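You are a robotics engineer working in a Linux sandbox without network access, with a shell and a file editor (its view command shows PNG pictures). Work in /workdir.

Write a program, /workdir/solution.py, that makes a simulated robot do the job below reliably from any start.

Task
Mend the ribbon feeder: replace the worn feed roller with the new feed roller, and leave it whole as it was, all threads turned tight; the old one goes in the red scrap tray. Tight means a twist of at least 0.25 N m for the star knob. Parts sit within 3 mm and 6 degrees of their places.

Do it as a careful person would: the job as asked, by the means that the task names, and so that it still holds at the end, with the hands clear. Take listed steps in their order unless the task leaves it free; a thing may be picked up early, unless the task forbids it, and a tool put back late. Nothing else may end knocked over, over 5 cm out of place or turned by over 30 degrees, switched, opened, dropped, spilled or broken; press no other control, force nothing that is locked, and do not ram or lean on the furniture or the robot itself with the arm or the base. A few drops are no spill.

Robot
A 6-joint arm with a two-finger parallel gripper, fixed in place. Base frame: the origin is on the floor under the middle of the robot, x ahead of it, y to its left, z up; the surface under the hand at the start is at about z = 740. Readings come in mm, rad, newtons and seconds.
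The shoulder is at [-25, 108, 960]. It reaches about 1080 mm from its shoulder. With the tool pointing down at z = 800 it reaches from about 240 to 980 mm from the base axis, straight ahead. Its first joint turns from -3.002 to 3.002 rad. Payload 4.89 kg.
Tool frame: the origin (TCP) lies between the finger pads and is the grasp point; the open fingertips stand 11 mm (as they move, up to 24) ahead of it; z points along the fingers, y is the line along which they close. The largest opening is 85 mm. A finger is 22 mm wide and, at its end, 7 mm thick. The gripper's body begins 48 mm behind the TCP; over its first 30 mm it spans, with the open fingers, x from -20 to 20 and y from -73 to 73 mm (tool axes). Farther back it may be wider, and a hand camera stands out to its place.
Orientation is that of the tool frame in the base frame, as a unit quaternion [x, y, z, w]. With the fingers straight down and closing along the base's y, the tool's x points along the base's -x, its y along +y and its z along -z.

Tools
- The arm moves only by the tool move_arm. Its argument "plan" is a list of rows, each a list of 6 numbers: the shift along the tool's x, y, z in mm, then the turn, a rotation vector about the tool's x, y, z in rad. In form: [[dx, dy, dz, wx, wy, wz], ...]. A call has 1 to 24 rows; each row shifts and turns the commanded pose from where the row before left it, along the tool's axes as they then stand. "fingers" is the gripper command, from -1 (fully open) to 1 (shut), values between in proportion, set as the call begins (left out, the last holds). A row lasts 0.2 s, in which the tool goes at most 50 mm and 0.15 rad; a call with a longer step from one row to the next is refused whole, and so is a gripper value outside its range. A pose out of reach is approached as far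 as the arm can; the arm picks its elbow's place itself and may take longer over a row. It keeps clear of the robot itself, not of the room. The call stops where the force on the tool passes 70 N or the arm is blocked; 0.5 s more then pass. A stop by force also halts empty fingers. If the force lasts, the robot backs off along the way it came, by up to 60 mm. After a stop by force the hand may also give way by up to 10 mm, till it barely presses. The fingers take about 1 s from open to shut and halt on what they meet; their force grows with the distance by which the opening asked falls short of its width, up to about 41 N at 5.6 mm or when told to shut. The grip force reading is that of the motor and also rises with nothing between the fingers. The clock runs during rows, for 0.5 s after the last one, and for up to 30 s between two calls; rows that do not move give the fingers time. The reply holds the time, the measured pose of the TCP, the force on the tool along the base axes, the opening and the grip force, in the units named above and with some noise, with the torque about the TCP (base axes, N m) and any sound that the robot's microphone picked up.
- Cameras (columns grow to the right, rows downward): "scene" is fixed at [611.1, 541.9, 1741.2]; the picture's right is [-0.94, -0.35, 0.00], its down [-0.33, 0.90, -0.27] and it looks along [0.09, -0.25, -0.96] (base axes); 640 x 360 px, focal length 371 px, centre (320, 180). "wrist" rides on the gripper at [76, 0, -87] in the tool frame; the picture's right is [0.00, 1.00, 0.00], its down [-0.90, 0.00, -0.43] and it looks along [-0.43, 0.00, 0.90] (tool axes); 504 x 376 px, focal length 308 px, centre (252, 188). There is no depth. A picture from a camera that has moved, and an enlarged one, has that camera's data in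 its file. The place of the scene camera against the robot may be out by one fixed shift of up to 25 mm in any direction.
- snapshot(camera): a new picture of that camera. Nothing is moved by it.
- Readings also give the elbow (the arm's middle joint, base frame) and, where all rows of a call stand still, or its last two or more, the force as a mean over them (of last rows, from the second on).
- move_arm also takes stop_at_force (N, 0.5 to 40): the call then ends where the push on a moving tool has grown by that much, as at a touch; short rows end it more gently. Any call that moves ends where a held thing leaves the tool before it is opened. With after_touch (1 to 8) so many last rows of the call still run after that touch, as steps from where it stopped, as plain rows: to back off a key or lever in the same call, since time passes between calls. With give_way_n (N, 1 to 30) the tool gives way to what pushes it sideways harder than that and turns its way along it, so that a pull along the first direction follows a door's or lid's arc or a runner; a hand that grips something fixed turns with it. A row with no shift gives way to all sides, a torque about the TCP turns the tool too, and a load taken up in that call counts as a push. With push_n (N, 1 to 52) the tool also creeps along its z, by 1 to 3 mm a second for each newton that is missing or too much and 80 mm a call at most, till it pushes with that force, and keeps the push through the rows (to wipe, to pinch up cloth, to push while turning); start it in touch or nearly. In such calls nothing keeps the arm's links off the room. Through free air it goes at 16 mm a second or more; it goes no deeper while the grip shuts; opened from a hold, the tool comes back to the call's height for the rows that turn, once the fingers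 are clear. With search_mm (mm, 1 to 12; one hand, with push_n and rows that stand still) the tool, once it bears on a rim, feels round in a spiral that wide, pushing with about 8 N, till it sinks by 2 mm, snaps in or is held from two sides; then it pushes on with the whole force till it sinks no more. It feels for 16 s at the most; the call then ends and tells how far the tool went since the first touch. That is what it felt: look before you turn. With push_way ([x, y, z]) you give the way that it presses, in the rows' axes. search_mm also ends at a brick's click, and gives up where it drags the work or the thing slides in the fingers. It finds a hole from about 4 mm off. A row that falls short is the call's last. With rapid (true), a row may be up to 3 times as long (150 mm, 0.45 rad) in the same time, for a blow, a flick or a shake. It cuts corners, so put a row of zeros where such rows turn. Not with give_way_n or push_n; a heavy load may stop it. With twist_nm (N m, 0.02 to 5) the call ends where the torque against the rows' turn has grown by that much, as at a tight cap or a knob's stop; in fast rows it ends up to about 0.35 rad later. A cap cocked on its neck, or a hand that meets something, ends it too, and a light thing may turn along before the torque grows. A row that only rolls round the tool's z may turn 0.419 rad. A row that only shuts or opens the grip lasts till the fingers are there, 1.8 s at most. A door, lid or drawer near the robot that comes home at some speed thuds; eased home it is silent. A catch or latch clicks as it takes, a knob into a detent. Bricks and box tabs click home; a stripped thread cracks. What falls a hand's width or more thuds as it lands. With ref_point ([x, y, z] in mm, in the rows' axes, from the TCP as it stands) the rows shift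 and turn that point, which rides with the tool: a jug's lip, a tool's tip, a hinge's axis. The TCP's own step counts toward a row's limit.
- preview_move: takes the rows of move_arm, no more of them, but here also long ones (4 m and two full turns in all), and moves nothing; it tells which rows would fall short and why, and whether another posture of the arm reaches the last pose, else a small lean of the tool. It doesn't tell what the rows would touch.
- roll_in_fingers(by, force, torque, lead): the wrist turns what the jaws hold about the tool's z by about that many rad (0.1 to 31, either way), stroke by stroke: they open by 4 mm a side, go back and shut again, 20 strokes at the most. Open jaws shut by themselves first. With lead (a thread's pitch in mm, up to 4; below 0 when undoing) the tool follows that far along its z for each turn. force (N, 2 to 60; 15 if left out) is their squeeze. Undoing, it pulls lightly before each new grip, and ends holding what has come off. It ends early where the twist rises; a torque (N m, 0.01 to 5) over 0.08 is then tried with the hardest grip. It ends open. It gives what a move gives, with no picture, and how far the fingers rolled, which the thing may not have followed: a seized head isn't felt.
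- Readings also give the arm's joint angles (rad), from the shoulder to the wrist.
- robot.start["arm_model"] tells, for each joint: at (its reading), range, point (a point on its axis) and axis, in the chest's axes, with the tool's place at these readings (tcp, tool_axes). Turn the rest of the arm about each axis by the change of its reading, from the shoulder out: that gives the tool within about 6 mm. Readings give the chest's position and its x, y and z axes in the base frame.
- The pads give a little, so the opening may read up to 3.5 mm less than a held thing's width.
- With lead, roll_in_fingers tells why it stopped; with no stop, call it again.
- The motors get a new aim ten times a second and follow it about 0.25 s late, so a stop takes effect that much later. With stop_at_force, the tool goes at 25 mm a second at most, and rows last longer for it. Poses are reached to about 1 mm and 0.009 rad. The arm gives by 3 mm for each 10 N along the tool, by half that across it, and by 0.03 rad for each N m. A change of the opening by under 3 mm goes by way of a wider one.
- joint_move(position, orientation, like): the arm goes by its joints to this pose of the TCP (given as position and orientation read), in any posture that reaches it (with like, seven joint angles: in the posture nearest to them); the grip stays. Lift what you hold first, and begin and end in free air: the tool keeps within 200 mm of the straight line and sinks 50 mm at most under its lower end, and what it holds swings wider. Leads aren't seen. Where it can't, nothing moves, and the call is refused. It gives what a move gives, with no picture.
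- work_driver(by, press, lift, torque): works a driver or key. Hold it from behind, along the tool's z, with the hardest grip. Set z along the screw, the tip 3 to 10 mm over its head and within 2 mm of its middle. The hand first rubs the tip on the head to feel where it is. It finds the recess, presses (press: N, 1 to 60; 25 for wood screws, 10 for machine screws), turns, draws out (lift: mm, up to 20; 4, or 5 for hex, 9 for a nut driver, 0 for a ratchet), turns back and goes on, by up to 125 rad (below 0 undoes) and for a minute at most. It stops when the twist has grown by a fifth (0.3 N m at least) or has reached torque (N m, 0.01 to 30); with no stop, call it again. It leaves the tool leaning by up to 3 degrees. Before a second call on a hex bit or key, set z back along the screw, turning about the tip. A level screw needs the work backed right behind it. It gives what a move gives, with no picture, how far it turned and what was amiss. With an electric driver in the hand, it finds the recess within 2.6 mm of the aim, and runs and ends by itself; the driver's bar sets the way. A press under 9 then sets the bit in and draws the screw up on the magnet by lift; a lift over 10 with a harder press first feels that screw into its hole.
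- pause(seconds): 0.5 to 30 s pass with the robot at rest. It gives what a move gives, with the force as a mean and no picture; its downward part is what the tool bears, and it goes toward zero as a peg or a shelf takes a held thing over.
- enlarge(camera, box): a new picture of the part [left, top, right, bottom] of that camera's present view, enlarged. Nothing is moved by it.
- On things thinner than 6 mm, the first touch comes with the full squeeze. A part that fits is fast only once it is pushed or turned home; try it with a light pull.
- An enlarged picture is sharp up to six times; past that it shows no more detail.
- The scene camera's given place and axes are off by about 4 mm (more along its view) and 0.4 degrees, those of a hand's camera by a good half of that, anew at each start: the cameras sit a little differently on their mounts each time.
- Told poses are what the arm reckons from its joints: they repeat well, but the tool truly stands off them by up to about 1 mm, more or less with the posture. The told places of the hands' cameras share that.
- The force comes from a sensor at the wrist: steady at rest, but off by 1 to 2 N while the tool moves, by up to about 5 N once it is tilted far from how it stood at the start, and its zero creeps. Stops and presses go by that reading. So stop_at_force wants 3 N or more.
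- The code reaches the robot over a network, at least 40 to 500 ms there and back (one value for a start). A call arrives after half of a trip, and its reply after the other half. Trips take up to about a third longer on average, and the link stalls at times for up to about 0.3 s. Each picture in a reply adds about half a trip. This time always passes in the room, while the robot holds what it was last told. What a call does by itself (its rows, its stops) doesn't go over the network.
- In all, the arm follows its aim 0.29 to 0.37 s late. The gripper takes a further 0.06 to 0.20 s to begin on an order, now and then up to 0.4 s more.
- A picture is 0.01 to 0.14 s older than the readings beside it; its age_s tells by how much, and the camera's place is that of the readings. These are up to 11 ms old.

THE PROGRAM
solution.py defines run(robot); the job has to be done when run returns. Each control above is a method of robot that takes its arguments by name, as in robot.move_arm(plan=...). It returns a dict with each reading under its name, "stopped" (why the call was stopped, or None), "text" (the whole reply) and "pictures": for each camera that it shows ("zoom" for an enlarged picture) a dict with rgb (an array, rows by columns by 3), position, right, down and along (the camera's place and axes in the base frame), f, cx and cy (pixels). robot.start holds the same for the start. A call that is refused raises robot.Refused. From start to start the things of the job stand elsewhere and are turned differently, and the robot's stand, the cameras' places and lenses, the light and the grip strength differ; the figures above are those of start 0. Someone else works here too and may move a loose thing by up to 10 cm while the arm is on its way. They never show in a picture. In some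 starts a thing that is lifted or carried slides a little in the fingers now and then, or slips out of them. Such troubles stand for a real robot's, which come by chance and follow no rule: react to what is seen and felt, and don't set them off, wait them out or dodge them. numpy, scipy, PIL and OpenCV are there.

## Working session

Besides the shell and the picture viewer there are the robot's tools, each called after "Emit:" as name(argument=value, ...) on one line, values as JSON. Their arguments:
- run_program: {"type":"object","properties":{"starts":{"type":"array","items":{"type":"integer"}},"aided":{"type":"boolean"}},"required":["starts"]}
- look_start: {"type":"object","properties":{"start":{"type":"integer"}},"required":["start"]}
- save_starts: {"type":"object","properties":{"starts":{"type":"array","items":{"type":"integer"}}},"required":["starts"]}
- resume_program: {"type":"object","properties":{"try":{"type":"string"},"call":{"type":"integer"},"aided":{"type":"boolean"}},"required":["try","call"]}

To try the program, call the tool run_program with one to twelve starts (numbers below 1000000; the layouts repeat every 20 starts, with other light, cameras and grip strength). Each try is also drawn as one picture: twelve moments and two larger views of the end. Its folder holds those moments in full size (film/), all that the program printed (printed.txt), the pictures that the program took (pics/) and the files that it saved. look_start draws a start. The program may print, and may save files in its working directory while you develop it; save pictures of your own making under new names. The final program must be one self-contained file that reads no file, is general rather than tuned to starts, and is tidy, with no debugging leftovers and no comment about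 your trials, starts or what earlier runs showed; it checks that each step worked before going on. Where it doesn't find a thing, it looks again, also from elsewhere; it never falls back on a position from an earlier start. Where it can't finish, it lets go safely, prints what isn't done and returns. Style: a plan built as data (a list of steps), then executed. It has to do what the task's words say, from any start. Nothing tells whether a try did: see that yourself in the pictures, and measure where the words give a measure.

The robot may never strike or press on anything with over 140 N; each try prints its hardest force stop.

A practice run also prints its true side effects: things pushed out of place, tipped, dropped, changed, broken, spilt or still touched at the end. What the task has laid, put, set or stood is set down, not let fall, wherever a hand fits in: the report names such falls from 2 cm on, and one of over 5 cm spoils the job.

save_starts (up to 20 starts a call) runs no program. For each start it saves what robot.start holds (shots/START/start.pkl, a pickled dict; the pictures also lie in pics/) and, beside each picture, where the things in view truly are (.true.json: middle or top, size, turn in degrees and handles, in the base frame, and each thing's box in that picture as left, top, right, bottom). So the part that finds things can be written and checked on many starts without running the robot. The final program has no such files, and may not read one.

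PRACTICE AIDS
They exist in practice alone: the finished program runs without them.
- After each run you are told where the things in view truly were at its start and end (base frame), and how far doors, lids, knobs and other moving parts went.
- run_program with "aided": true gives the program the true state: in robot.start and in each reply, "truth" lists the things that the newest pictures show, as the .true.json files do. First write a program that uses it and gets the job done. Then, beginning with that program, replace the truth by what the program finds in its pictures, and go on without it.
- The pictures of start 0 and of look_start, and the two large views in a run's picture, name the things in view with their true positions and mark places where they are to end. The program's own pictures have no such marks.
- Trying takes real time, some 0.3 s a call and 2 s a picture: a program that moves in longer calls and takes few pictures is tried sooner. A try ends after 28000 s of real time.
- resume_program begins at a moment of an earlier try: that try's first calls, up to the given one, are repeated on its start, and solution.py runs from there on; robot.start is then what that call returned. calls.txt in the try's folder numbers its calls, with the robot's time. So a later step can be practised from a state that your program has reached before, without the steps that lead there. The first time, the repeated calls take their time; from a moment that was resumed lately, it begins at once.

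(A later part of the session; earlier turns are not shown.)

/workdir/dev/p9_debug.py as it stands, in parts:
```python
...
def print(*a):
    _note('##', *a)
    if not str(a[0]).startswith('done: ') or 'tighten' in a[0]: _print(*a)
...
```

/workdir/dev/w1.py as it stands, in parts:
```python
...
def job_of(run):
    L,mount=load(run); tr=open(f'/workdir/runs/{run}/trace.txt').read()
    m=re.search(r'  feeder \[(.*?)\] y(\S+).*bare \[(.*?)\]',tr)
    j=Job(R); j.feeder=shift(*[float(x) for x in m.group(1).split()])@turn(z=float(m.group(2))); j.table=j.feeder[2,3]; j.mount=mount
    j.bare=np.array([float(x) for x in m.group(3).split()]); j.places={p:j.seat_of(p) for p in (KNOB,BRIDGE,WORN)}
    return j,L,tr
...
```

View /tmp/a.png

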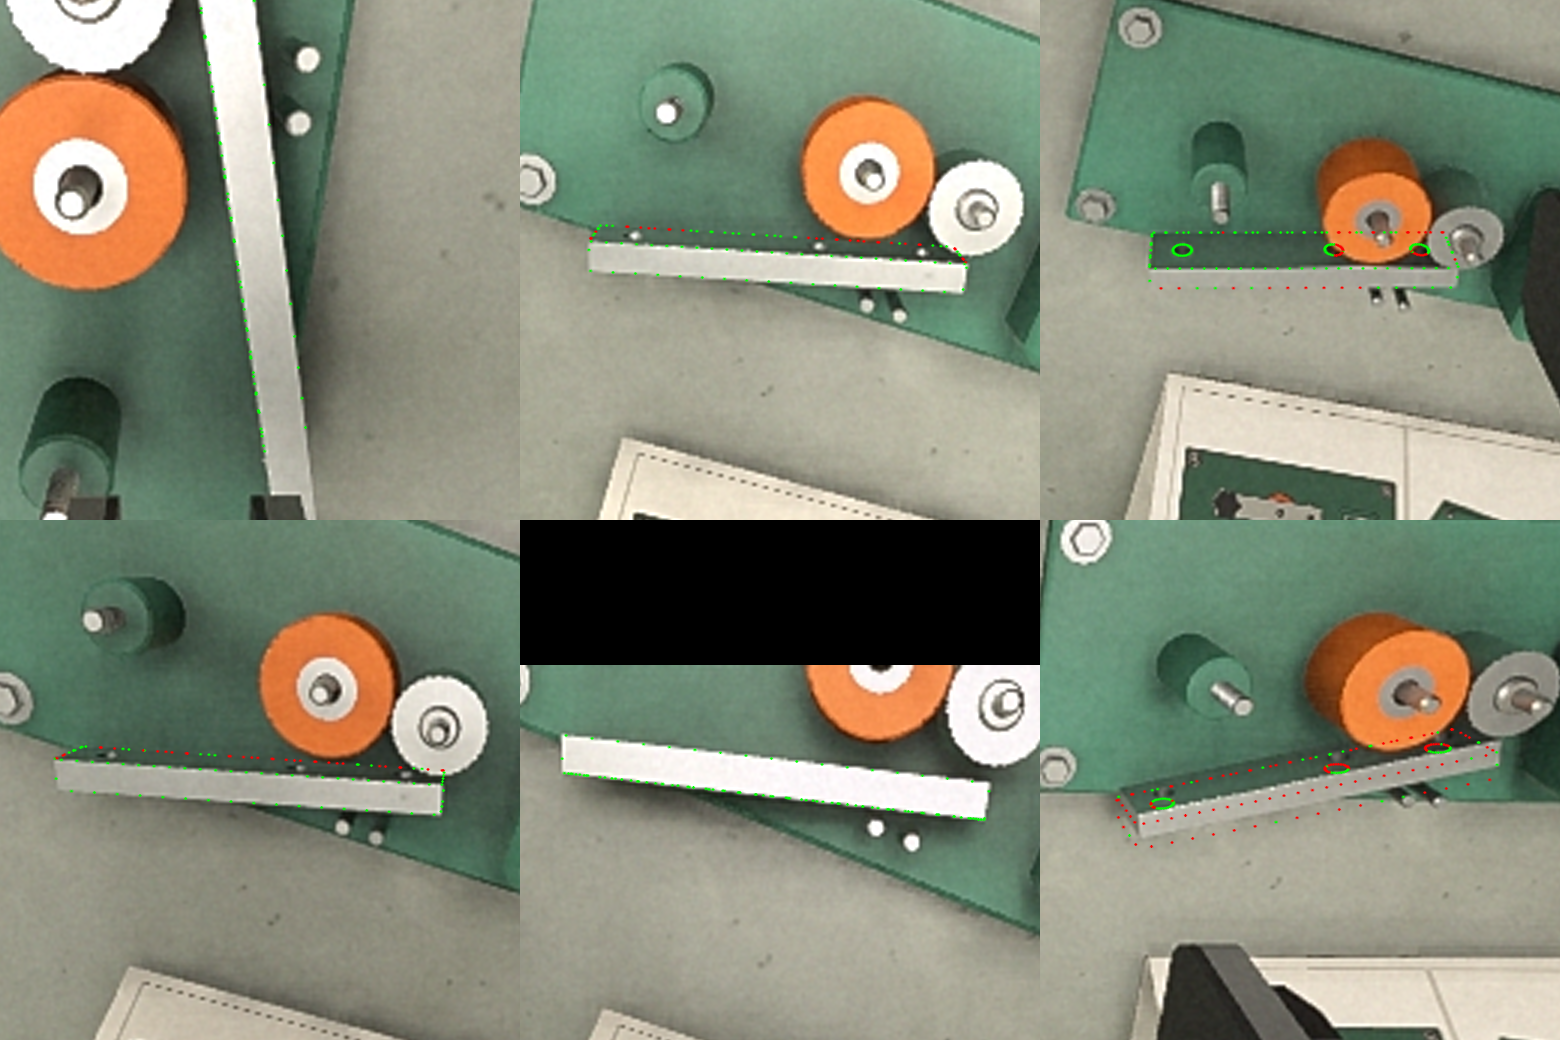

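View /tmp/b.png

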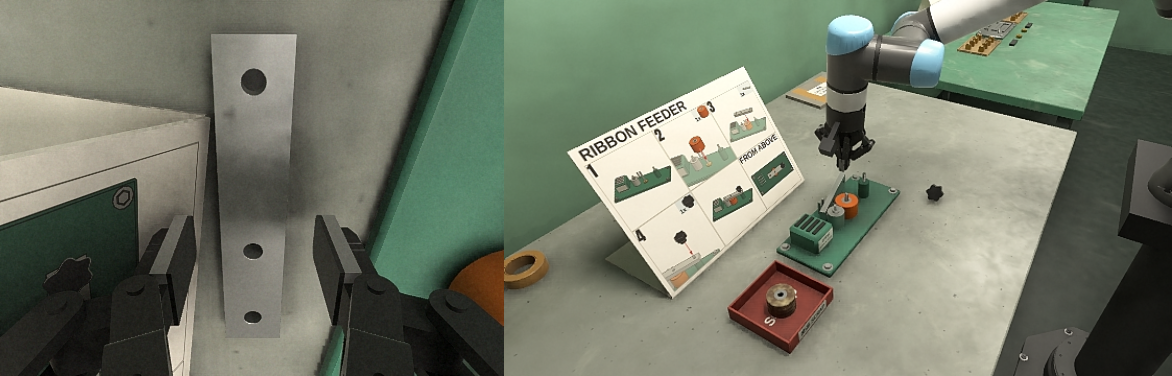

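```bash
cd /workdir && cat > dev/w9.py <<'EOF'
from w2 import *
ims=[]
def pick(run,name,cond):
    j,L,tr=job_of(run)
    for i,e in enumerate(L):
        t=[t for t in e['truth'] if t['name']==name]
        if t and e['pic']['rgb'].shape[1]==504 and cond(t[0],e): 
            print(run,i,t[0]); ims.append(cv2.resize(e['pic']['rgb'],None,fx=1.6,fy=1.6,interpolation=cv2.INTER_CUBIC)); return
close=lambda t,e,d: norm(np.array(t['centre'])-e['state']['position'])<d
pick('019_start0','roller bridge',lambda t,e: t.get('tilt',0)<3 and close(t,e,45))
pick('019_start0','roller bridge',lambda t,e: t.get('tilt',0)>170 and close(t,e,45))
pick('019_start5','new feed roller',lambda t,e: t.get('tilt',0)<3 and close(t,e,60))
pick('019_start5','new feed roller',lambda t,e: t.get('tilt',0)>170 and close(t,e,60))
cv2.imwrite('/tmp/a.png',np.vstack([np.hstack(ims[i:i+2]) for i in (0,2)])[:,:,::-1])
EOF
python3 dev/w9.py | cut -c1-300
```

```text
019_start0 46 {'name': 'roller bridge', 'centre': [780.0, 270.0, 800.0], 'size': [152.0, 30.0, 12.0], 'yaw': -90.0, 'tilt': 0, 'foot_top_z': [794.0, 806.0]}
019_start0 91 {'name': 'roller bridge', 'centre': [667.0, 295.0, 746.0], 'size': [152.0, 30.0, 12.0], 'yaw': -75.0, 'tilt': 180, 'foot_top_z': [740.0, 752.0]}
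019_start5 53 {'name': 'new feed roller', 'centre': [750.0, 77.0, 757.0], 'size': [50.0, 49.0, 34.0], 'yaw': -85.0, 'tilt': 0, 'foot_top_z': [740.0, 774.0]}
019_start5 63 {'name': 'new feed roller', 'centre': [679.0, 385.0, 846.0], 'size': [50.0, 49.0, 34.0], 'yaw': -170.0, 'tilt': 179, 'foot_top_z': [828.0, 864.0]}
```

View /tmp/a.png

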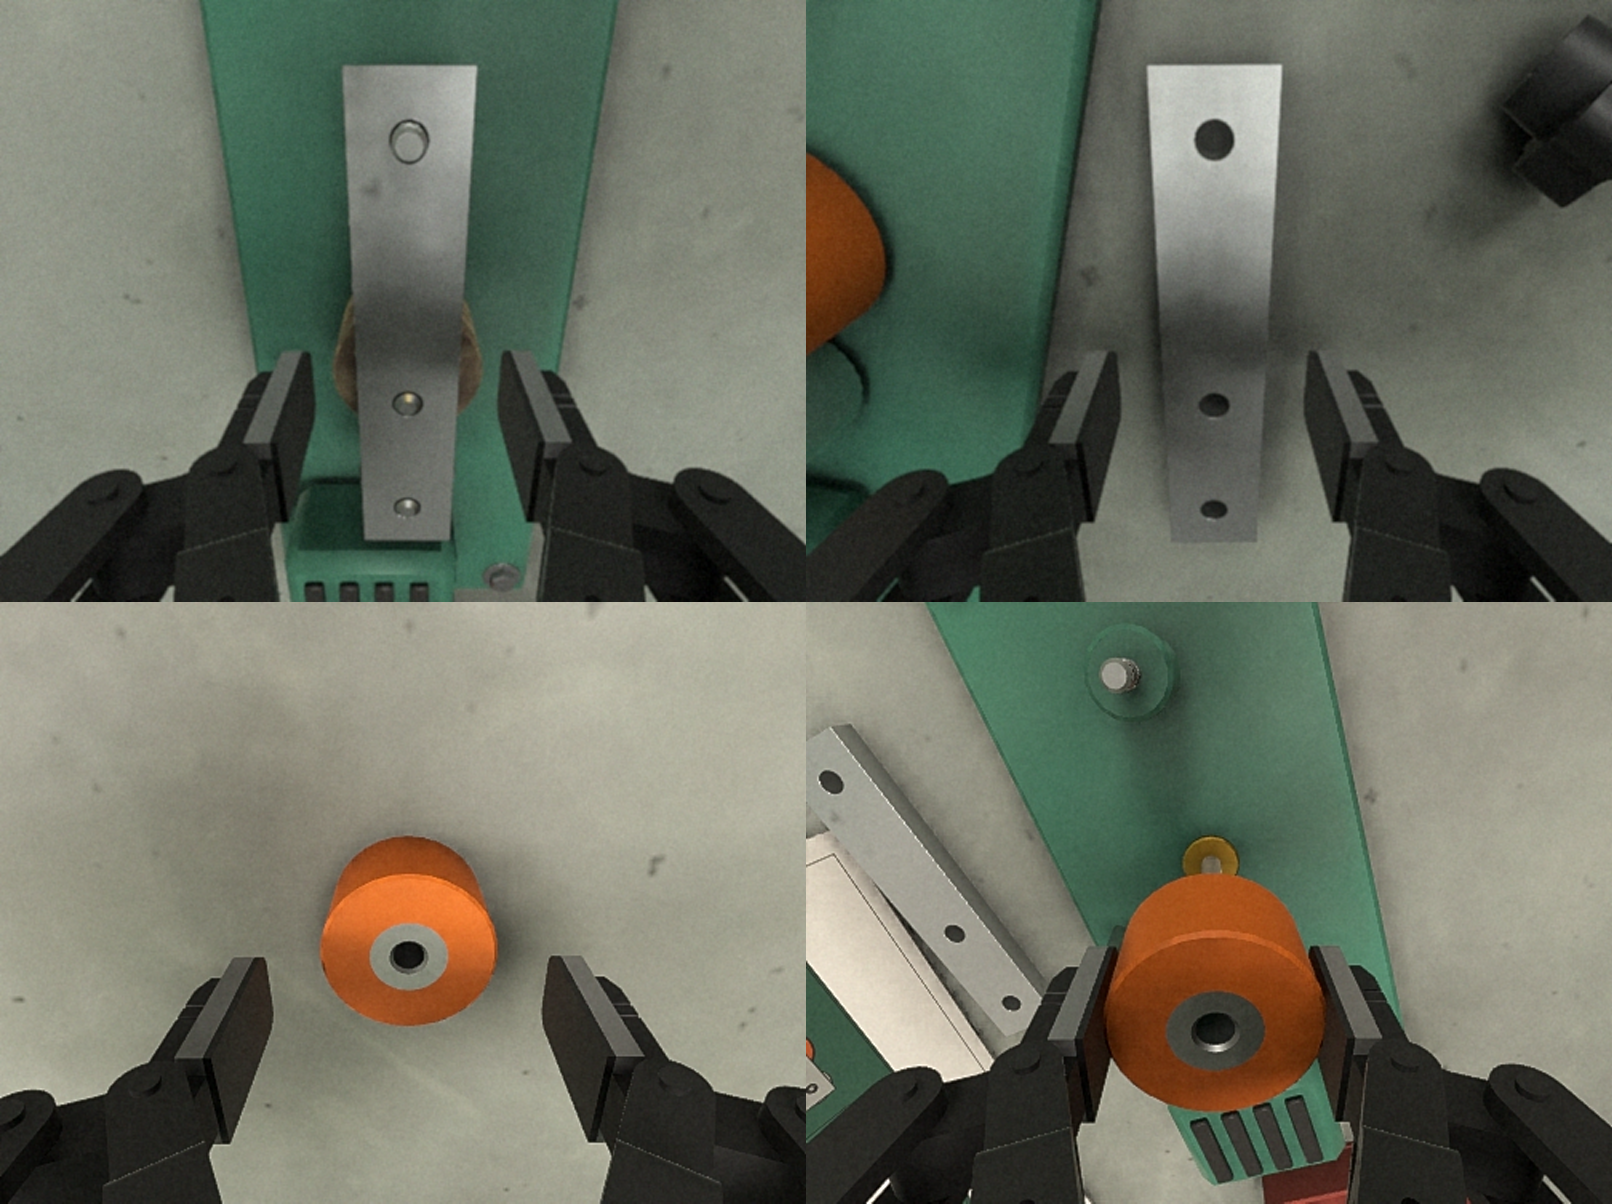

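```bash
cd /workdir; cat dev/build.sh; cat -n dev/p1_vision.py
```

```text
#!/bin/bash
cd /workdir
cat dev/p1_vision.py dev/p2_arm.py dev/p3_job.py > dev/sol.py
if [ "$1" = final ]; then cp dev/sol.py solution.py
elif [ "$1" = drop ]; then cat dev/sol.py dev/p9_debug.py dev/p9_drop.py > solution.py
else cat dev/sol.py dev/p9_debug.py > solution.py; fi
python3 -c "import ast,sys; ast.parse(open('solution.py').read()); import importlib; sys.dont_write_bytecode=True; sys.path.insert(0,'.'); import solution" && wc -l solution.py
     1	"""Replace the ribbon feeder's worn feed roller with the new one.
     2	
     3	The job is the list PLAN at the end of this file. Things are found roughly by colour and then
     4	exactly by fitting their edges in the wrist camera's pictures. Lengths are in mm, angles in
     5	degrees, and a pose is a 4 x 4 matrix in the base frame.
     6	"""
     7	import itertools
     8	from dataclasses import dataclass, replace
     9	from functools import partial, reduce
    10	from typing import Callable
    11	
    12	import cv2
    13	import numpy as np
    14	from numpy.linalg import inv, norm
    15	from scipy.spatial.transform import Rotation
    16	
    17	ROUGH_TABLE_Z = 740.0
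    18	
    19	
    20	# ------------------------------------------------------------------ geometry
    21	
    22	def shift(x=0.0, y=0.0, z=0.0):
    23	    pose = np.eye(4)
    24	    pose[:3, 3] = x, y, z
    25	    return pose
    26	
    27	
    28	def turn(x=0.0, y=0.0, z=0.0):
    29	    """The turn by a rotation vector in degrees."""
    30	    pose = np.eye(4)
    31	    pose[:3, :3] = Rotation.from_rotvec([x, y, z], degrees=True).as_matrix()
    32	    return pose
    33	
    34	
    35	def turn_of(pose):
    36	    return Rotation.from_matrix(pose[:3, :3]).as_rotvec(degrees=True)
    37	
    38	
    39	def place(pose):
    40	    return pose[:3, 3].copy()
    41	
    42	
    43	def placed(pose, at):
    44	    """The same orientation at another place."""
    45	    return shift(*(np.asarray(at) - place(pose))) @ pose
    46	
    47	
    48	def nudged(pose, by, axes=np.eye(4)):
    49	    """The pose shifted by by[:3] and turned about its own origin by by[3:], along the given axes."""
    50	    rot = axes[:3, :3]
    51	    return placed(turn(*rot @ by[3:]) @ pose, place(pose) + rot @ by[:3])
    52	
    53	
    54	def carry(pose, points):
    55	    return np.asarray(points, float) @ pose[:3, :3].T + pose[:3, 3]
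    56	
    57	
    58	def unit(vectors):
    59	    return vectors / np.maximum(norm(vectors, axis=-1, keepdims=True), 1e-9)
    60	
    61	
    62	def bearing(vector):
    63	    return np.degrees(np.arctan2(vector[1], vector[0]))
    64	
    65	
    66	def wrapped(angle):
    67	    return (angle + 180.0) % 360.0 - 180.0
    68	
    69	
    70	def tilt_of(pose):
    71	    return np.degrees(np.arccos(np.clip(pose[2, 2], -1, 1)))
    72	
    73	
    74	def blend(a, b, share):
    75	    """The pose that share of the way from a to b."""
    76	    return nudged(a, share * np.r_[place(b) - place(a), turn_of(b @ inv(a))])
    77	
    78	
    79	def raised(pose, z):
    80	    """The pose, lifted to at least that height."""
    81	    return shift(z=max(0.0, z - pose[2, 3])) @ pose
    82	
    83	
    84	def levelled(pose):
    85	    return placed(turn(z=bearing(pose[:3, 0])), place(pose))
    86	
    87	
    88	def apart(a, b):
    89	    """The level distance between two poses."""
    90	    return norm(a[:2, 3] - b[:2, 3])
    91	
    92	
    93	def grid(*axes):
    94	    return np.array(list(itertools.product(*axes)), float)
    95	
    96	
    97	def turns(axis, angles):
    98	    return [turn(**{axis: angle}) for angle in angles]
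    99	
   100	
   101	def chains(*choices):
   102	    """Every product of one pose from each list."""
   103	    return reduce(lambda heads, tails: (heads[:, None] @ np.array(tails)).reshape(-1, 4, 4), choices, np.eye(4)[None])
   104	
   105	
   106	def clearance(points, solids):
   107	    """How near the points come to the solids, below 0 if inside. A solid is a pose and boxes in its frame."""
   108	    gaps = []
   109	    for pose, boxes in solids:
   110	        local, boxes = carry(inv(pose), points), np.array(boxes, float)
   111	        gaps.append(np.maximum(boxes[:, :1] - local, local - boxes[:, 1:]).max(2).min())
   112	    return min(gaps)
   113	
   114	
   115	UP = np.array([0.0, 0.0, 1.0])
   116	DOWN = turn(y=180)  # the tool pointing down, its camera looking along +x
   117	
   118	
   119	# ------------------------------------------------------------------ shapes
   120	# A shape tells which edges it shows to an eye, both in its own frame. An edge point is a row of
   121	# 12 numbers: place, tangent, outward direction and cue. The cue is the mix of red, green and blue
   122	# that falls from inside to outside; ANY stands for any change of colour.
   123	
   124	GREEN = np.array([-1.0, 1.0, 0.0])
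   125	RED = -GREEN
   126	WARM = np.array([1.0, 0.0, -1.0])
   127	DARK = np.full(3, -1 / 3)
   128	ANY = np.zeros(3)
   129	
   130	
   131	def block(low, high):
   132	    return grid(*zip(low, high))
   133	
   134	
   135	def circle(x, y, z, radius, count=36):
   136	    angle = np.linspace(0, 2 * np.pi, count, endpoint=False)
   137	    return np.column_stack([x + radius * np.cos(angle), y + radius * np.sin(angle), np.full(count, z)])
   138	
   139	
   140	def loop(corners, step, cue):
   141	    """Evenly spaced edge points round a closed polygon."""
   142	    sides = np.roll(corners, -1, axis=0) - corners
   143	    ends = np.r_[0, np.cumsum(norm(sides, axis=1))]
   144	    run = np.arange(step / 2, ends[-1], step)
   145	    side = np.searchsorted(ends, run) - 1
   146	    tangents = unit(sides[side])
   147	    points = corners[side] + tangents * (run - ends[side])[:, None]
   148	    return np.hstack([points, tangents, unit(points - corners.mean(0)), np.tile(cue, (len(run), 1))])
   149	
   150	
   151	def outline(corners, eye, step, cue):
   152	    """The silhouette of a convex body."""
   153	    rays = corners - eye
   154	    ahead = unit(rays.mean(0))
   155	    across = unit(np.cross(ahead, [0.31, 0.83, 0.17]))
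   156	    flat = np.column_stack([rays @ across, rays @ np.cross(ahead, across)]) / (rays @ ahead)[:, None]
   157	    return loop(corners[cv2.convexHull(np.float32(1000 * flat), returnPoints=False).ravel()], step, cue)
   158	
   159	
   160	def hidden(points, eye, low, high):
   161	    """Which points an upright box hides from the eye."""
   162	    rays = eye - points + 1e-9
   163	    a, b = (np.array(low) - points) / rays, (np.array(high) - points) / rays
   164	    enter, leave = np.minimum(a, b).max(1), np.maximum(a, b).min(1)
   165	    return (enter < leave) & (leave > 0.01) & (enter < 1)
   166	
   167	
   168	def feeder_edges(eye):
   169	    """Plate, bolt washers and motor slots. The origin is on the table under the middle of the
   170	    bridge, and x runs along the bridge from the knob to the motor."""
   171	    plate = np.vstack([block([-125, -62.5, 2.5], [185, 62.5, 9.5]), block([-122.5, -65, 2.5], [182.5, 65, 9.5]),
   172	                       block([-122.5, -62.5, 0], [182.5, 62.5, 12])])
   173	    edges = [outline(plate, eye, 4, GREEN)]
   174	    edges += [loop(circle(x, y, 12.6, 10.4), 2, -GREEN) for x in (-111, 171) for y in (-51, 51)]
   175	    edges += [outline(block([110, y - 3.95, 58.7], [150, y + 3.95, 59.7]), eye, 3, -GREEN) for y in (5, -9, -23, -37)]
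   176	    edges = np.vstack(edges)
   177	    for body in (([-78, -17, 52], [78, 17, 68]), ([-82, -20, 66], [-38, 20, 94]), ([100, -50, 12], [166, 24, 56])):
   178	        edges = edges[~hidden(edges[:, :3], eye, *body)]
   179	    return edges
   180	
   181	
   182	def tray_edges(eye):
   183	    return outline(block([-65, -65, 0], [65, 65, 30]), eye, 3, RED)
   184	
   185	
   186	def roller_edges(eye, cue):
   187	    end = 17.0 * np.sign(eye[2])
   188	    body = np.vstack([circle(0, 0, z, r) for z, r in ((-17, 24.2), (-16.2, 24.9), (16.2, 24.9), (17, 24.2))])
   189	    edges = [outline(body, eye, 1.5, cue)]
   190	    if abs(eye[2]) > 17 + 0.3 * norm(eye[:2]):
   191	        edges += [loop(circle(0, 0, end, 11.0), 1, -cue), loop(circle(0, 0, end, 5.4), 1.5, ANY)]
   192	    return np.vstack(edges)
   193	
   194	
   195	def bridge_edges(eye):
   196	    face = 6.0 * np.sign(eye[2])
   197	    corners = block([-76, -15, -6], [76, 15, 6])
   198	    edges = [outline(corners, eye, 9, ANY), loop(corners[[0, 2, 6, 4]] * [1, 1, 0] + [0, 0, face], 6, ANY)]
   199	    if abs(eye[2]) > 6 + 0.3 * norm(eye[:2]):
   200	        edges += [loop(circle(x, 0, face, radius), 1, ANY) for x, radius in ((-60, 4.8), (16.7, 4.6), (60.1, 4.6))]
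   201	    return np.vstack(edges)
   202	
   203	
   204	def knob_radius(angle, z):
   205	    """The knob is a six-lobed head on a round hub."""
   206	    return np.where(z > -1.1, 17.85 + 2.1 * np.cos(6 * angle), 11.1) * (abs(z) < 13)
   207	
   208	
   209	def prism_edges(radius, low, high, count, eye):
   210	    """The silhouette edges of a prism about z, and the creases where its face meets its flank."""
   211	    angle = np.linspace(0, 2 * np.pi, count, endpoint=False)
   212	    ring = circle(0, 0, 0, radius(angle, (low + high) / 2), count)
   213	    tangents = unit(np.roll(ring, -1, axis=0) - np.roll(ring, 1, axis=0))
   214	    outward = np.cross(tangents, UP)
   215	    facing = ((eye - ring) * outward).sum(1) > 0
   216	    silhouette, creases = [], [np.zeros((0, 12))]
   217	    for z, way in ((low, -1), (high, 1)):
   218	        rim = np.hstack([ring + z * UP, tangents, outward + way * UP, np.tile(ANY, (count, 1))])
   219	        if (eye[2] - z) * way > 0:
   220	            silhouette.append(rim[~facing])
   221	            creases.append(rim[facing][::3])
   222	        else:
   223	            silhouette.append(rim[facing][::2])
   224	    if abs(eye[2]) < norm(eye[:2]):
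   225	        silhouette += [np.r_[ring[k] + z * UP, UP, outward[k], ANY]
   226	                       for k in np.flatnonzero(facing != np.roll(facing, 1)) for z in np.arange(low + 1, high, 1.5)]
   227	    return np.vstack(silhouette), np.vstack(creases)
   228	
   229	
   230	def knob_edges(eye):
   231	    def clear(edges, reach):
   232	        line = edges[:, None, :3] + reach[:, None] * unit(eye - edges[:, :3])[:, None]
   233	        x, y, z = np.moveaxis(line + 0.3 * edges[:, None, 6:9], 2, 0)
   234	        return edges[(np.hypot(x, y) > knob_radius(np.arctan2(y, x), z)).all(1)]
   235	
   236	    reach = np.arange(1.0, 32.0)
   237	    head, hub = prism_edges(knob_radius, -1.1, 13, 120, eye), prism_edges(knob_radius, -13, -1.1, 60, eye)
   238	    edges = [clear(np.vstack([head[0], hub[0]]), np.r_[-reach, reach]), clear(np.vstack([head[1], hub[1]]), reach)]
   239	    if eye[2] < -13 - 0.5 * norm(eye[:2]):
   240	        edges.append(loop(circle(0, 0, -13, 4.4), 0.8, DARK))
   241	    return np.vstack(edges)
   242	
   243	
   244	def fingertip(opening):
   245	    """How far the fingertips stand ahead of the TCP."""
   246	    return np.sqrt(57.15 ** 2 - (opening / 2 - 4.9) ** 2) - 32.0
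   247	
   248	
   249	def hand_points(width, opening):
   250	    """Points on the hand, its camera and the wrist, as the fingers shut from an opening to a width."""
   251	    tip, sides = fingertip(width), np.array([[-1], [1]])
   252	    fingers = grid([-11, -4, 4, 11], (sides * np.linspace(width / 2, opening / 2 + 7, 4)).ravel(), [tip, tip - 12])
   253	    knuckles = grid([-14, 0, 14], (sides * [opening / 2 + 10, opening / 2 + 20]).ravel(), [tip - 24, tip - 40])
   254	    body = grid([-20, 20], [-70, -35, 0, 35, 70], [-48])
   255	    camera = grid([60, 95], [-18, 18], [-72, -105])
   256	    wrist = [circle(0, 0, z, radius, 8) for z, radius in ((-85, 42), (-150, 45), (-240, 65))]
   257	    return np.vstack([fingers, knuckles, body, camera] + wrist)
   258	
   259	
   260	# Boxes round what is solid, in the frames of the feeder and of the tray.
   261	UPRIGHTS = [((-72, -12, 12), (-48, 12, 54)), ((42, -18, 12), (78, 18, 50)), ((100, -48, 12), (160, 18, 60))]
   262	PINS = [((x - 4, -4, 12), (x + 4, 4, top)) for x, top in ((-60, 76), (16.6, 67), (60.1, 67))]
   263	GUIDE = [((28, -56, 12), (52, -48, 48))]
   264	BOLTS = [((x - 7, y - 7, 12), (x + 7, y + 7, 19)) for x in (-111, 171) for y in (-51, 51)]
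   265	GROUND = [((-125, -65, 0), (185, 65, 12)), ((-2000, -2000, -500), (2000, 2000, 0))]
   266	OVER_PLATE = [((-125, -65, -50), (185, 65, 500))]
   267	TRAY = [((-65, -65, 0), (65, 65, 4))]
   268	TRAY += [((x, -65, 0), (x + 4, 65, 30)) for x in (-65, 61)] + [((-65, y, 0), (65, y + 4, 30)) for y in (-65, 61)]
   269	
   270	
   271	# ------------------------------------------------------------------ pictures
   272	
   273	FEWEST_EDGES = 35  # with fewer edge points in sight, a shape counts as unseen
   274	
   275	
   276	class View:
   277	    """A picture with its camera. A wrist picture also knows where the fingers were."""
   278	
   279	    def __init__(self, picture, mount=np.zeros(6), tool=None, opening=85.0):
   280	        self.told = shift(*picture["position"])
   281	        self.told[:3, :3] = np.column_stack([picture["right"], picture["down"], picture["along"]])
   282	        self.remount(mount)
   283	        self.focal, self.centre = picture["f"], np.array([picture["cx"], picture["cy"]])
   284	        self.colours = cv2.GaussianBlur(np.float32(picture["rgb"]), (0, 0), 0.7)
   285	        self.size = np.array(self.colours.shape[1::-1])
   286	        self.tool, self.covers = tool, []
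   287	        if tool is not None:
   288	            inner, tip = opening / 2, fingertip(opening)
   289	            for side in (tool, tool @ turn(z=180)):
   290	                self.cover(side, [-13, inner - 1.5, -70], [13, inner + 10, tip + 2])
   291	                self.cover(side, [-16, inner + 2, -70], [16, inner + 22, tip - 9])
   292	                self.cover(side, [-22, inner + 2, -70], [22, 85, tip - 32])
   293	
   294	    def cover(self, pose, low, high):
   295	        """Note a box that hides what lies behind it."""
   296	        self.covers.append((inv(pose), low, high))
   297	
   298	    def remount(self, mount):
   299	        """Correct the told camera pose for the way the camera truly sits on its mount."""
   300	        self.camera = self.told @ shift(*mount[:3]) @ turn(*mount[3:])
   301	
   302	    def project(self, points):
   303	        local = (points - self.camera[:3, 3]) @ self.camera[:3, :3]
   304	        return self.centre + self.focal * local[..., :2] / np.maximum(local[..., 2:], 1.0)
   305	
   306	    def sample(self, pixels):
   307	        pixels = np.float32(np.clip(pixels - 0.5, -10, 2000))
   308	        return cv2.remap(self.colours, pixels[..., 0], pixels[..., 1], cv2.INTER_LINEAR,
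   309	                         borderMode=cv2.BORDER_REPLICATE)
   310	
   311	    def shows(self, points):
   312	        """Which points lie in the picture and are not hidden."""
   313	        pixels = self.project(points)
   314	        shown = ((pixels > 4) & (pixels < self.size - 4)).all(1)
   315	        for into, low, high in self.covers:
   316	            shown[shown] = ~hidden(carry(into, points[shown]), place(into @ self.camera), low, high)
   317	        return shown
   318	
   319	    def from_above(self, middle, half, step):
   320	        """The square round a pose as seen from straight above: places, colours, and what is seen."""
   321	        ticks = np.arange(-half, half + 0.1, step)
   322	        places = carry(middle, np.stack(np.meshgrid(ticks, ticks, [0.0]), axis=-1)[:, :, 0])
   323	        seen = self.shows(places.reshape(-1, 3)).reshape(places.shape[:2])
   324	        return places, self.sample(self.project(places)), seen
   325	
   326	    def edges(self, shape, pose):
   327	        """The shape's visible edge points in its own frame, their pixels, normals and cues."""
   328	        edges = shape(place(inv(pose) @ self.camera))
   329	        edges = edges[self.shows(carry(pose, edges[:, :3]))] if len(edges) else edges
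   330	        points = edges[:, :3]
   331	        pixels, ahead, outside = (self.project(carry(pose, points + 0.05 * way))
   332	                                  for way in (0, edges[:, 3:6], edges[:, 6:9]))
   333	        normals = unit(ahead - pixels)[:, ::-1] * [1, -1]
   334	        normals *= np.where(((outside - pixels) * normals).sum(1) < 0, -1, 1)[:, None]
   335	        return points, pixels, normals, edges[:, 9:]
   336	
   337	
   338	def contrast(fall, cues):
   339	    """How strongly falls of colour, shaped (points, samples, 3), answer each point's cue."""
   340	    cued = np.einsum("psc,pc->ps", fall, cues)
   341	    return np.where(cues.any(1)[:, None], cued, norm(fall, axis=2) / 1.7)
   342	
   343	
   344	def seek_edges(view, pixels, normals, cues, reach):
   345	    """The offset of the best edge along each normal, and its strength."""
   346	    run = np.arange(-reach - 2, reach + 2.01, 0.5)
   347	    line = pixels[:, None] + run[:, None] * normals[:, None]
   348	    sideways = (normals[:, ::-1] * [1, -1])[:, None]
   349	    profile = sum(view.sample(line + k * sideways) for k in (-1, 0, 1)) / 3
   350	    strength = contrast(profile[:, :-3] - profile[:, 3:], cues)
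   351	    run = (run[:-3] + run[3:])[1:-1] / 2
   352	    before, here, after = strength[:, :-2], strength[:, 1:-1], strength[:, 2:]
   353	    peaks = np.where((here >= before) & (here > after), here, 0)
   354	    best = np.arange(len(pixels)), np.argmax(peaks * np.exp(-(run / reach) ** 2), axis=1)
   355	    bend = np.minimum(before - 2 * here + after, -1e-6)
   356	    return run[best[1]] + 0.25 * np.clip(((before - after) / bend)[best], -1, 1), peaks[best]
   357	
   358	
   359	@dataclass
   360	class Fit:
   361	    pose: np.ndarray
   362	    score: float  # the share of the shape's visible edges that the least favourable picture bears out
   363	    mount: np.ndarray = None
   364	
   365	
   366	def fit(shape, views, guess, doubt, axes=np.eye(4), reaches=(8, 5, 3, 2, 2), mount_doubt=None):
   367	    """Fit a shape's pose to the pictures. doubt gives the likely errors of the guess along and about
   368	    the axes. With mount_doubt the wrist camera's mounting error is fitted too."""
   369	    doubt = np.r_[doubt, () if mount_doubt is None else mount_doubt]
   370	    errors = np.zeros(len(doubt))
   371	
   372	    def pose_at(scaled):
   373	        if mount_doubt is not None:
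   374	            for view in views:
   375	                view.remount((scaled * doubt)[6:])
   376	        return nudged(guess, (scaled * doubt)[:6], axes)
   377	
   378	    def misses(scaled):
   379	        pose = pose_at(scaled)
   380	        return np.concatenate([((view.project(carry(pose, points)) - found) * normals).sum(1)
   381	                               for view, points, found, normals in matches])
   382	
   383	    for reach in reaches:
   384	        pose, matches, weights = pose_at(errors), [], []
   385	        for view in views:
   386	            points, pixels, normals, cues = view.edges(shape, pose)
   387	            if len(points) < FEWEST_EDGES:
   388	                return Fit(pose, 0.0)
   389	            offsets, strengths = seek_edges(view, pixels, normals, cues, reach)
   390	            matches.append((view, points, pixels + offsets[:, None] * normals, normals))
   391	            weights.append(np.clip((strengths - 2.5) / 8, 0, 1))
   392	        ends = np.cumsum([len(some) for some in weights])[:-1]
   393	        weights, miss = np.concatenate(weights), misses(errors)
   394	        slopes = np.column_stack([(misses(errors + 0.01 * e) - miss) / 0.01 for e in np.eye(len(doubt))])
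   395	        for width in np.linspace(reach, max(0.5, reach / 4), 5):
   396	            trust = weights / (1 + (miss / width) ** 2) ** 2 / 2
   397	            step = np.linalg.solve((slopes.T * trust) @ slopes + np.eye(len(doubt)),
   398	                                   -(slopes.T * trust) @ miss - errors)
   399	            errors, miss = errors + step, miss + slopes @ step
   400	    borne_out = np.split((weights > 0.15) & (abs(miss) < 1.0), ends)
   401	    return Fit(pose_at(errors), min(some.mean() for some in borne_out), (errors * doubt)[6:])
   402	
   403	
   404	def best_guesses(shape, view, poses, shifts):
   405	    """The poses, each with the best of the shifts, in the order of how well they lie on the picture's edges."""
   406	    guesses = []
   407	    for pose in poses:
   408	        points, _, normals, cues = view.edges(shape, pose)
   409	        scores = np.full(len(shifts), -1.0)
   410	        if len(points) >= FEWEST_EDGES:
   411	            pixels = view.project(carry(pose, points)[:, None] + shifts)
   412	            fall = view.sample(pixels - 2.5 * normals[:, None]) - view.sample(pixels + 2.5 * normals[:, None])
   413	            scores = np.tanh(contrast(fall, cues) / 35).mean(0)
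   414	        guesses.append((scores.max(), shift(*shifts[scores.argmax()]) @ pose))
   415	    return [pose for _, pose in sorted(guesses, key=lambda guess: -guess[0])]
   416	
   417	
   418	def tint(colours, cue):
   419	    return colours @ cue / (colours.sum(-1) + 30)
   420	
   421	
   422	def darkness(colours):
   423	    return -np.log(colours.mean(-1) + 12)
   424	
   425	
   426	def likeness(colours, warmth):
   427	    return -3 * abs(tint(colours, WARM) - warmth)
   428	
   429	
   430	def rectangles(view, middle, half, size, cue):
   431	    """Level rectangles of a given size and tint round a pose, the clearest first, as (contrast, pose)."""
   432	    step, rim = 3.0, 3
   433	    places, colours, seen = view.from_above(middle, half, step)
   434	    shade = np.float32(tint(colours, cue))
   435	    shade[~seen] = np.median(shade[seen]) if seen.any() else 0
   436	    hub = (len(shade) - 1) / 2
   437	    length, width = (int(side / step / 2) for side in size)
   438	    found = []
   439	    for yaw in range(0, 90 if length == width else 180, 4):
   440	        turned = cv2.warpAffine(shade, cv2.getRotationMatrix2D((hub, hub), yaw, 1), shade.shape,
   441	                                borderMode=cv2.BORDER_REPLICATE)
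   442	        sides = []
   443	        for axis, reach, strip in ((0, width, (2 * length, 2 * rim - 1)), (1, length, (2 * rim - 1, 2 * width))):
   444	            mean = cv2.blur(turned, strip)
   445	            sides += [np.roll(mean, way * (reach - rim), axis) - np.roll(mean, way * (reach + rim), axis)
   446	                      for way in (-1, 1)]
   447	        score = np.minimum.reduce(sides) * 0.6 + sum(sides) * 0.1
   448	        row, column = np.unravel_index(score.argmax(), score.shape)
   449	        pose = middle @ turn(z=yaw) @ shift((column - hub) * step, (row - hub) * step)
   450	        found.append((float(score.max()), pose))
   451	    distinct = []
   452	    for score, pose in sorted(found, key=lambda item: -item[0]):
   453	        if score > 0.025 and all(apart(pose, other) > 100 for _, other in distinct):
   454	            distinct.append((score, pose))
   455	    return distinct
   456	
   457	
   458	def blobs(view, middle, half, radius, trait):
   459	    """Poses round a pose where a round patch stands out by a trait of its colour, the clearest first."""
   460	    places, colours, seen = view.from_above(middle, half, radius / 3)
   461	    shade = cv2.GaussianBlur(np.float32(trait(colours)), (0, 0), 1.0)
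   462	    ring = [np.roll(shade, offset, (0, 1)) for offset in np.rint(circle(0, 0, 0, 5.4, 12)[:, :2]).astype(int)]
   463	    score = np.where(seen, shade - np.quantile(ring, 0.75, axis=0), 0)
   464	    peaks = (score > 0.1) & (score == cv2.dilate(score, np.ones((9, 9))))
   465	    return [shift(*at) for at in places[peaks][np.argsort(-score[peaks])]]
   466	
   467	
   468	def bars(view, middle, half, length):
   469	    """Poses round a pose with x along a straight edge, those of about that length first."""
   470	    step = 1.5
   471	    _, colours, seen = view.from_above(middle, half, step)
   472	    lines = cv2.createLineSegmentDetector().detect(np.uint8(colours.mean(2)))[0]
   473	    found = []
   474	    for start, end in [] if lines is None else lines.reshape(-1, 2, 2):
   475	        column, row = (start + end) / 2
   476	        if seen[int(row), int(column)] and 0.4 < step * norm(end - start) / length < 1.3:
   477	            pose = middle @ shift(column * step - half, row * step - half) @ turn(z=bearing(end - start))
   478	            found.append((abs(step * norm(end - start) - length), pose))
   479	    return [pose for _, pose in sorted(found, key=lambda item: item[0])]
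   480	
   481	
   482	def clutter(view, middle, half, bare):
   483	    """The places round a pose, and for each how unlike the bare table it looks (0 to 1, or unseen)."""
   484	    places, colours, seen = view.from_above(middle, half, 3.0)
   485	    shade = cv2.GaussianBlur(np.float32(np.log((colours + 12) / (bare + 12))), (0, 0), 1.0)
   486	    grey = shade.mean(2)
   487	    signs = (norm(shade - grey[..., None], axis=2) / 0.07, np.hypot(*np.gradient(grey)) / 0.05, abs(grey) / 0.45)
   488	    return places, np.where(seen, np.clip(np.maximum.reduce(signs) - 1, 0, 1), np.nan)
```

```bash
cd /workdir; cat -n dev/p2_arm.py
```

```text
     1	
     2	
     3	# ------------------------------------------------------------------ the arm
     4	
     5	SHOULDER = np.array([60.0, 0.0, 960.0])  # where the first joint's axis passes the shoulder
     6	MOST_ROLL = 165.0
     7	MOST_STRETCH = 806.0
     8	
     9	
    10	class Mishap(Exception):
    11	    """Something did not go as it was meant to."""
    12	
    13	
    14	def posture(tool):
    15	    """The first joint's angle, the wrist's roll, and the stretch from shoulder to wrist at a tool pose."""
    16	    wrist = carry(tool, [0, 0, -242]) - SHOULDER
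    17	    swing = bearing(wrist) - np.degrees(np.arcsin(134 / max(norm(wrist[:2]), 135)))
    18	    outward, sideways = turn(z=swing)[:3, :2].T
    19	    link = unit(np.cross(tool[:3, 2], sideways))
    20	    roll = -bearing(-link @ tool[:3, :2])
    21	    return swing, roll, np.hypot(*(wrist - 100 * link) @ np.column_stack([outward, UP]))
    22	
    23	
    24	def reachable(tool):
    25	    _, roll, stretch = posture(tool)
    26	    return abs(roll) < MOST_ROLL and stretch < MOST_STRETCH and norm(place(tool)[:2] - SHOULDER[:2]) > 280
    27	
    28	
    29	def within_reach(tool):
    30	    """The pose, drawn towards the robot as far as the arm needs."""
    31	    while posture(tool)[2] > MOST_STRETCH:
    32	        tool = shift(*5 * unit((SHOULDER - place(tool))[:2])) @ tool
    33	    return tool
    34	
    35	
    36	def upright(at, roll=0.0):
    37	    """The tool pointing down at a place, with the wrist rolled that far."""
    38	    tool = shift(*at) @ DOWN
    39	    return shift(*at) @ turn(z=posture(tool)[0] - roll) @ DOWN
    40	
    41	
    42	class Arm:
    43	    """Moves the tool between poses. The robot takes steps from the pose that it was last told, which
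    44	    it does not report, so that pose is tracked in self.aim."""
    45	
    46	    def __init__(self, robot):
    47	        self.robot = robot
    48	        self.grip = None  # the opening at which the fingers shut, till they are opened again
    49	        self.read(robot.start)
    50	        self.aim = self.pose
    51	
    52	    def read(self, reply):
    53	        self.pose = shift(*reply["position"])
    54	        self.pose[:3, :3] = Rotation.from_quat(reply["orientation"]).as_matrix()
    55	        self.load = reply.get("mean force", reply["ft_force"])[2]
    56	        self.twist = reply["ft_torque"][2]
    57	        self.opening = reply["grip_width"]
    58	        self.stopped = reply["stopped"]
    59	
    60	    def slipped(self):
    61	        return self.grip is not None and self.opening < self.grip - 8
    62	
    63	    def send(self, poses, **options):
    64	        """Run through the poses, one to a row. Tells whether the arm got to the end."""
    65	        for first in range(0, len(poses), 24):
    66	            plan, aim = [], self.aim
    67	            for pose in poses[first:first + 24]:
    68	                step = inv(aim) @ pose
    69	                along, about = place(step).round(1), np.radians(turn_of(step)).round(3)  # the robot's resolution
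    70	                plan.append([*along.tolist(), *about.tolist()])
    71	                aim = aim @ shift(*along) @ turn(*np.degrees(about))
    72	            self.read(self.robot.move_arm(plan=plan, **options))
    73	            self.aim = self.pose if self.stopped else aim
    74	            if self.slipped():
    75	                raise Mishap("the part slipped out of the fingers")
    76	            if self.stopped:
    77	                return False
    78	        return True
    79	
    80	    def go(self, *corners):
    81	        """Move through free air by way of these poses, keeping the wrist within its range."""
    82	        for _ in range(3):
    83	            poses = [self.aim]
    84	            for corner in corners:
    85	                start = poses[-1]
    86	                swing, roll, _ = np.subtract(posture(corner), posture(start))
    87	                unturned = nudged(corner, [0, 0, 0, 0, 0, roll - swing])
    88	                length = norm(place(corner) - place(start))
    89	                angle = abs(swing - roll) + norm(turn_of(unturned @ inv(start)))
    90	                count = int(np.ceil(max(length / 40, angle / 8) - 0.007))
    91	                poses += [nudged(blend(start, unturned, k / count), [0, 0, 0, 0, 0, (swing - roll) * k / count])
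    92	                          for k in range(1, count + 1)] + [corner] * min(count, 2)
    93	            if not self.send(poses[1:]):
    94	                raise Mishap(f"the arm was {self.stopped}")
    95	            miss = inv(self.aim) @ self.pose
    96	            if norm(place(miss)) < 1.4 and norm(turn_of(miss)) < 0.7:
    97	                self.aim = blend(self.aim, self.pose, 0.25)
    98	                return
    99	            self.aim, corners = self.pose, corners[-1:]
   100	        raise Mishap("the arm does not get where it is sent")
   101	
   102	    def feel(self, goal, force, gently=0.0):
   103	        """Go straight to the goal, the last stretch gently, but stop at a touch. Tells whether it got there."""
   104	        start, length = self.aim, max(norm(place(goal) - place(self.aim)), 0.1)
   105	        brisk = max(length - gently, 0.0)
   106	        marks = np.r_[np.linspace(0, brisk, int(np.ceil(brisk / 20)) + 1)[1:],
   107	                      np.linspace(brisk, length, int(np.ceil((length - brisk) / 1.6)) + 1)[1:]]
   108	        if self.send([blend(start, goal, mark / length) for mark in marks], stop_at_force=force):
   109	            return True
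   110	        self.aim = blend(start, goal, (place(self.pose) - place(start)) @ (place(goal) - place(start)) / length ** 2)
   111	        return False
   112	
   113	    def give_way(self):
   114	        """Aim at where the tool has been pushed to sideways."""
   115	        self.send([placed(self.aim, [*place(self.pose)[:2], self.aim[2, 3]])] * 2)
   116	
   117	    def roll(self, angle, rise=0.0, rest=2, **options):
   118	        """Turn about the fingers' axis, anticlockwise from above, rising as it goes."""
   119	        count = int(np.ceil(abs(angle) / 22))
   120	        poses = [self.aim @ shift(z=-rise * k / count) @ turn(z=-angle * k / count) for k in range(1, count + 1)]
   121	        return self.send(poses + poses[-1:] * rest, **options)
   122	
   123	    def open(self, opening):
   124	        shut, self.grip = self.grip is not None, None
   125	        if shut or abs(self.opening - opening) > 3:
   126	            self.send([self.aim], fingers=float(1 - 2 * min(opening, 85) / 85))
   127	
   128	    def shut(self):
   129	        self.send([self.aim], fingers=1.0)
   130	        self.grip = self.opening
```

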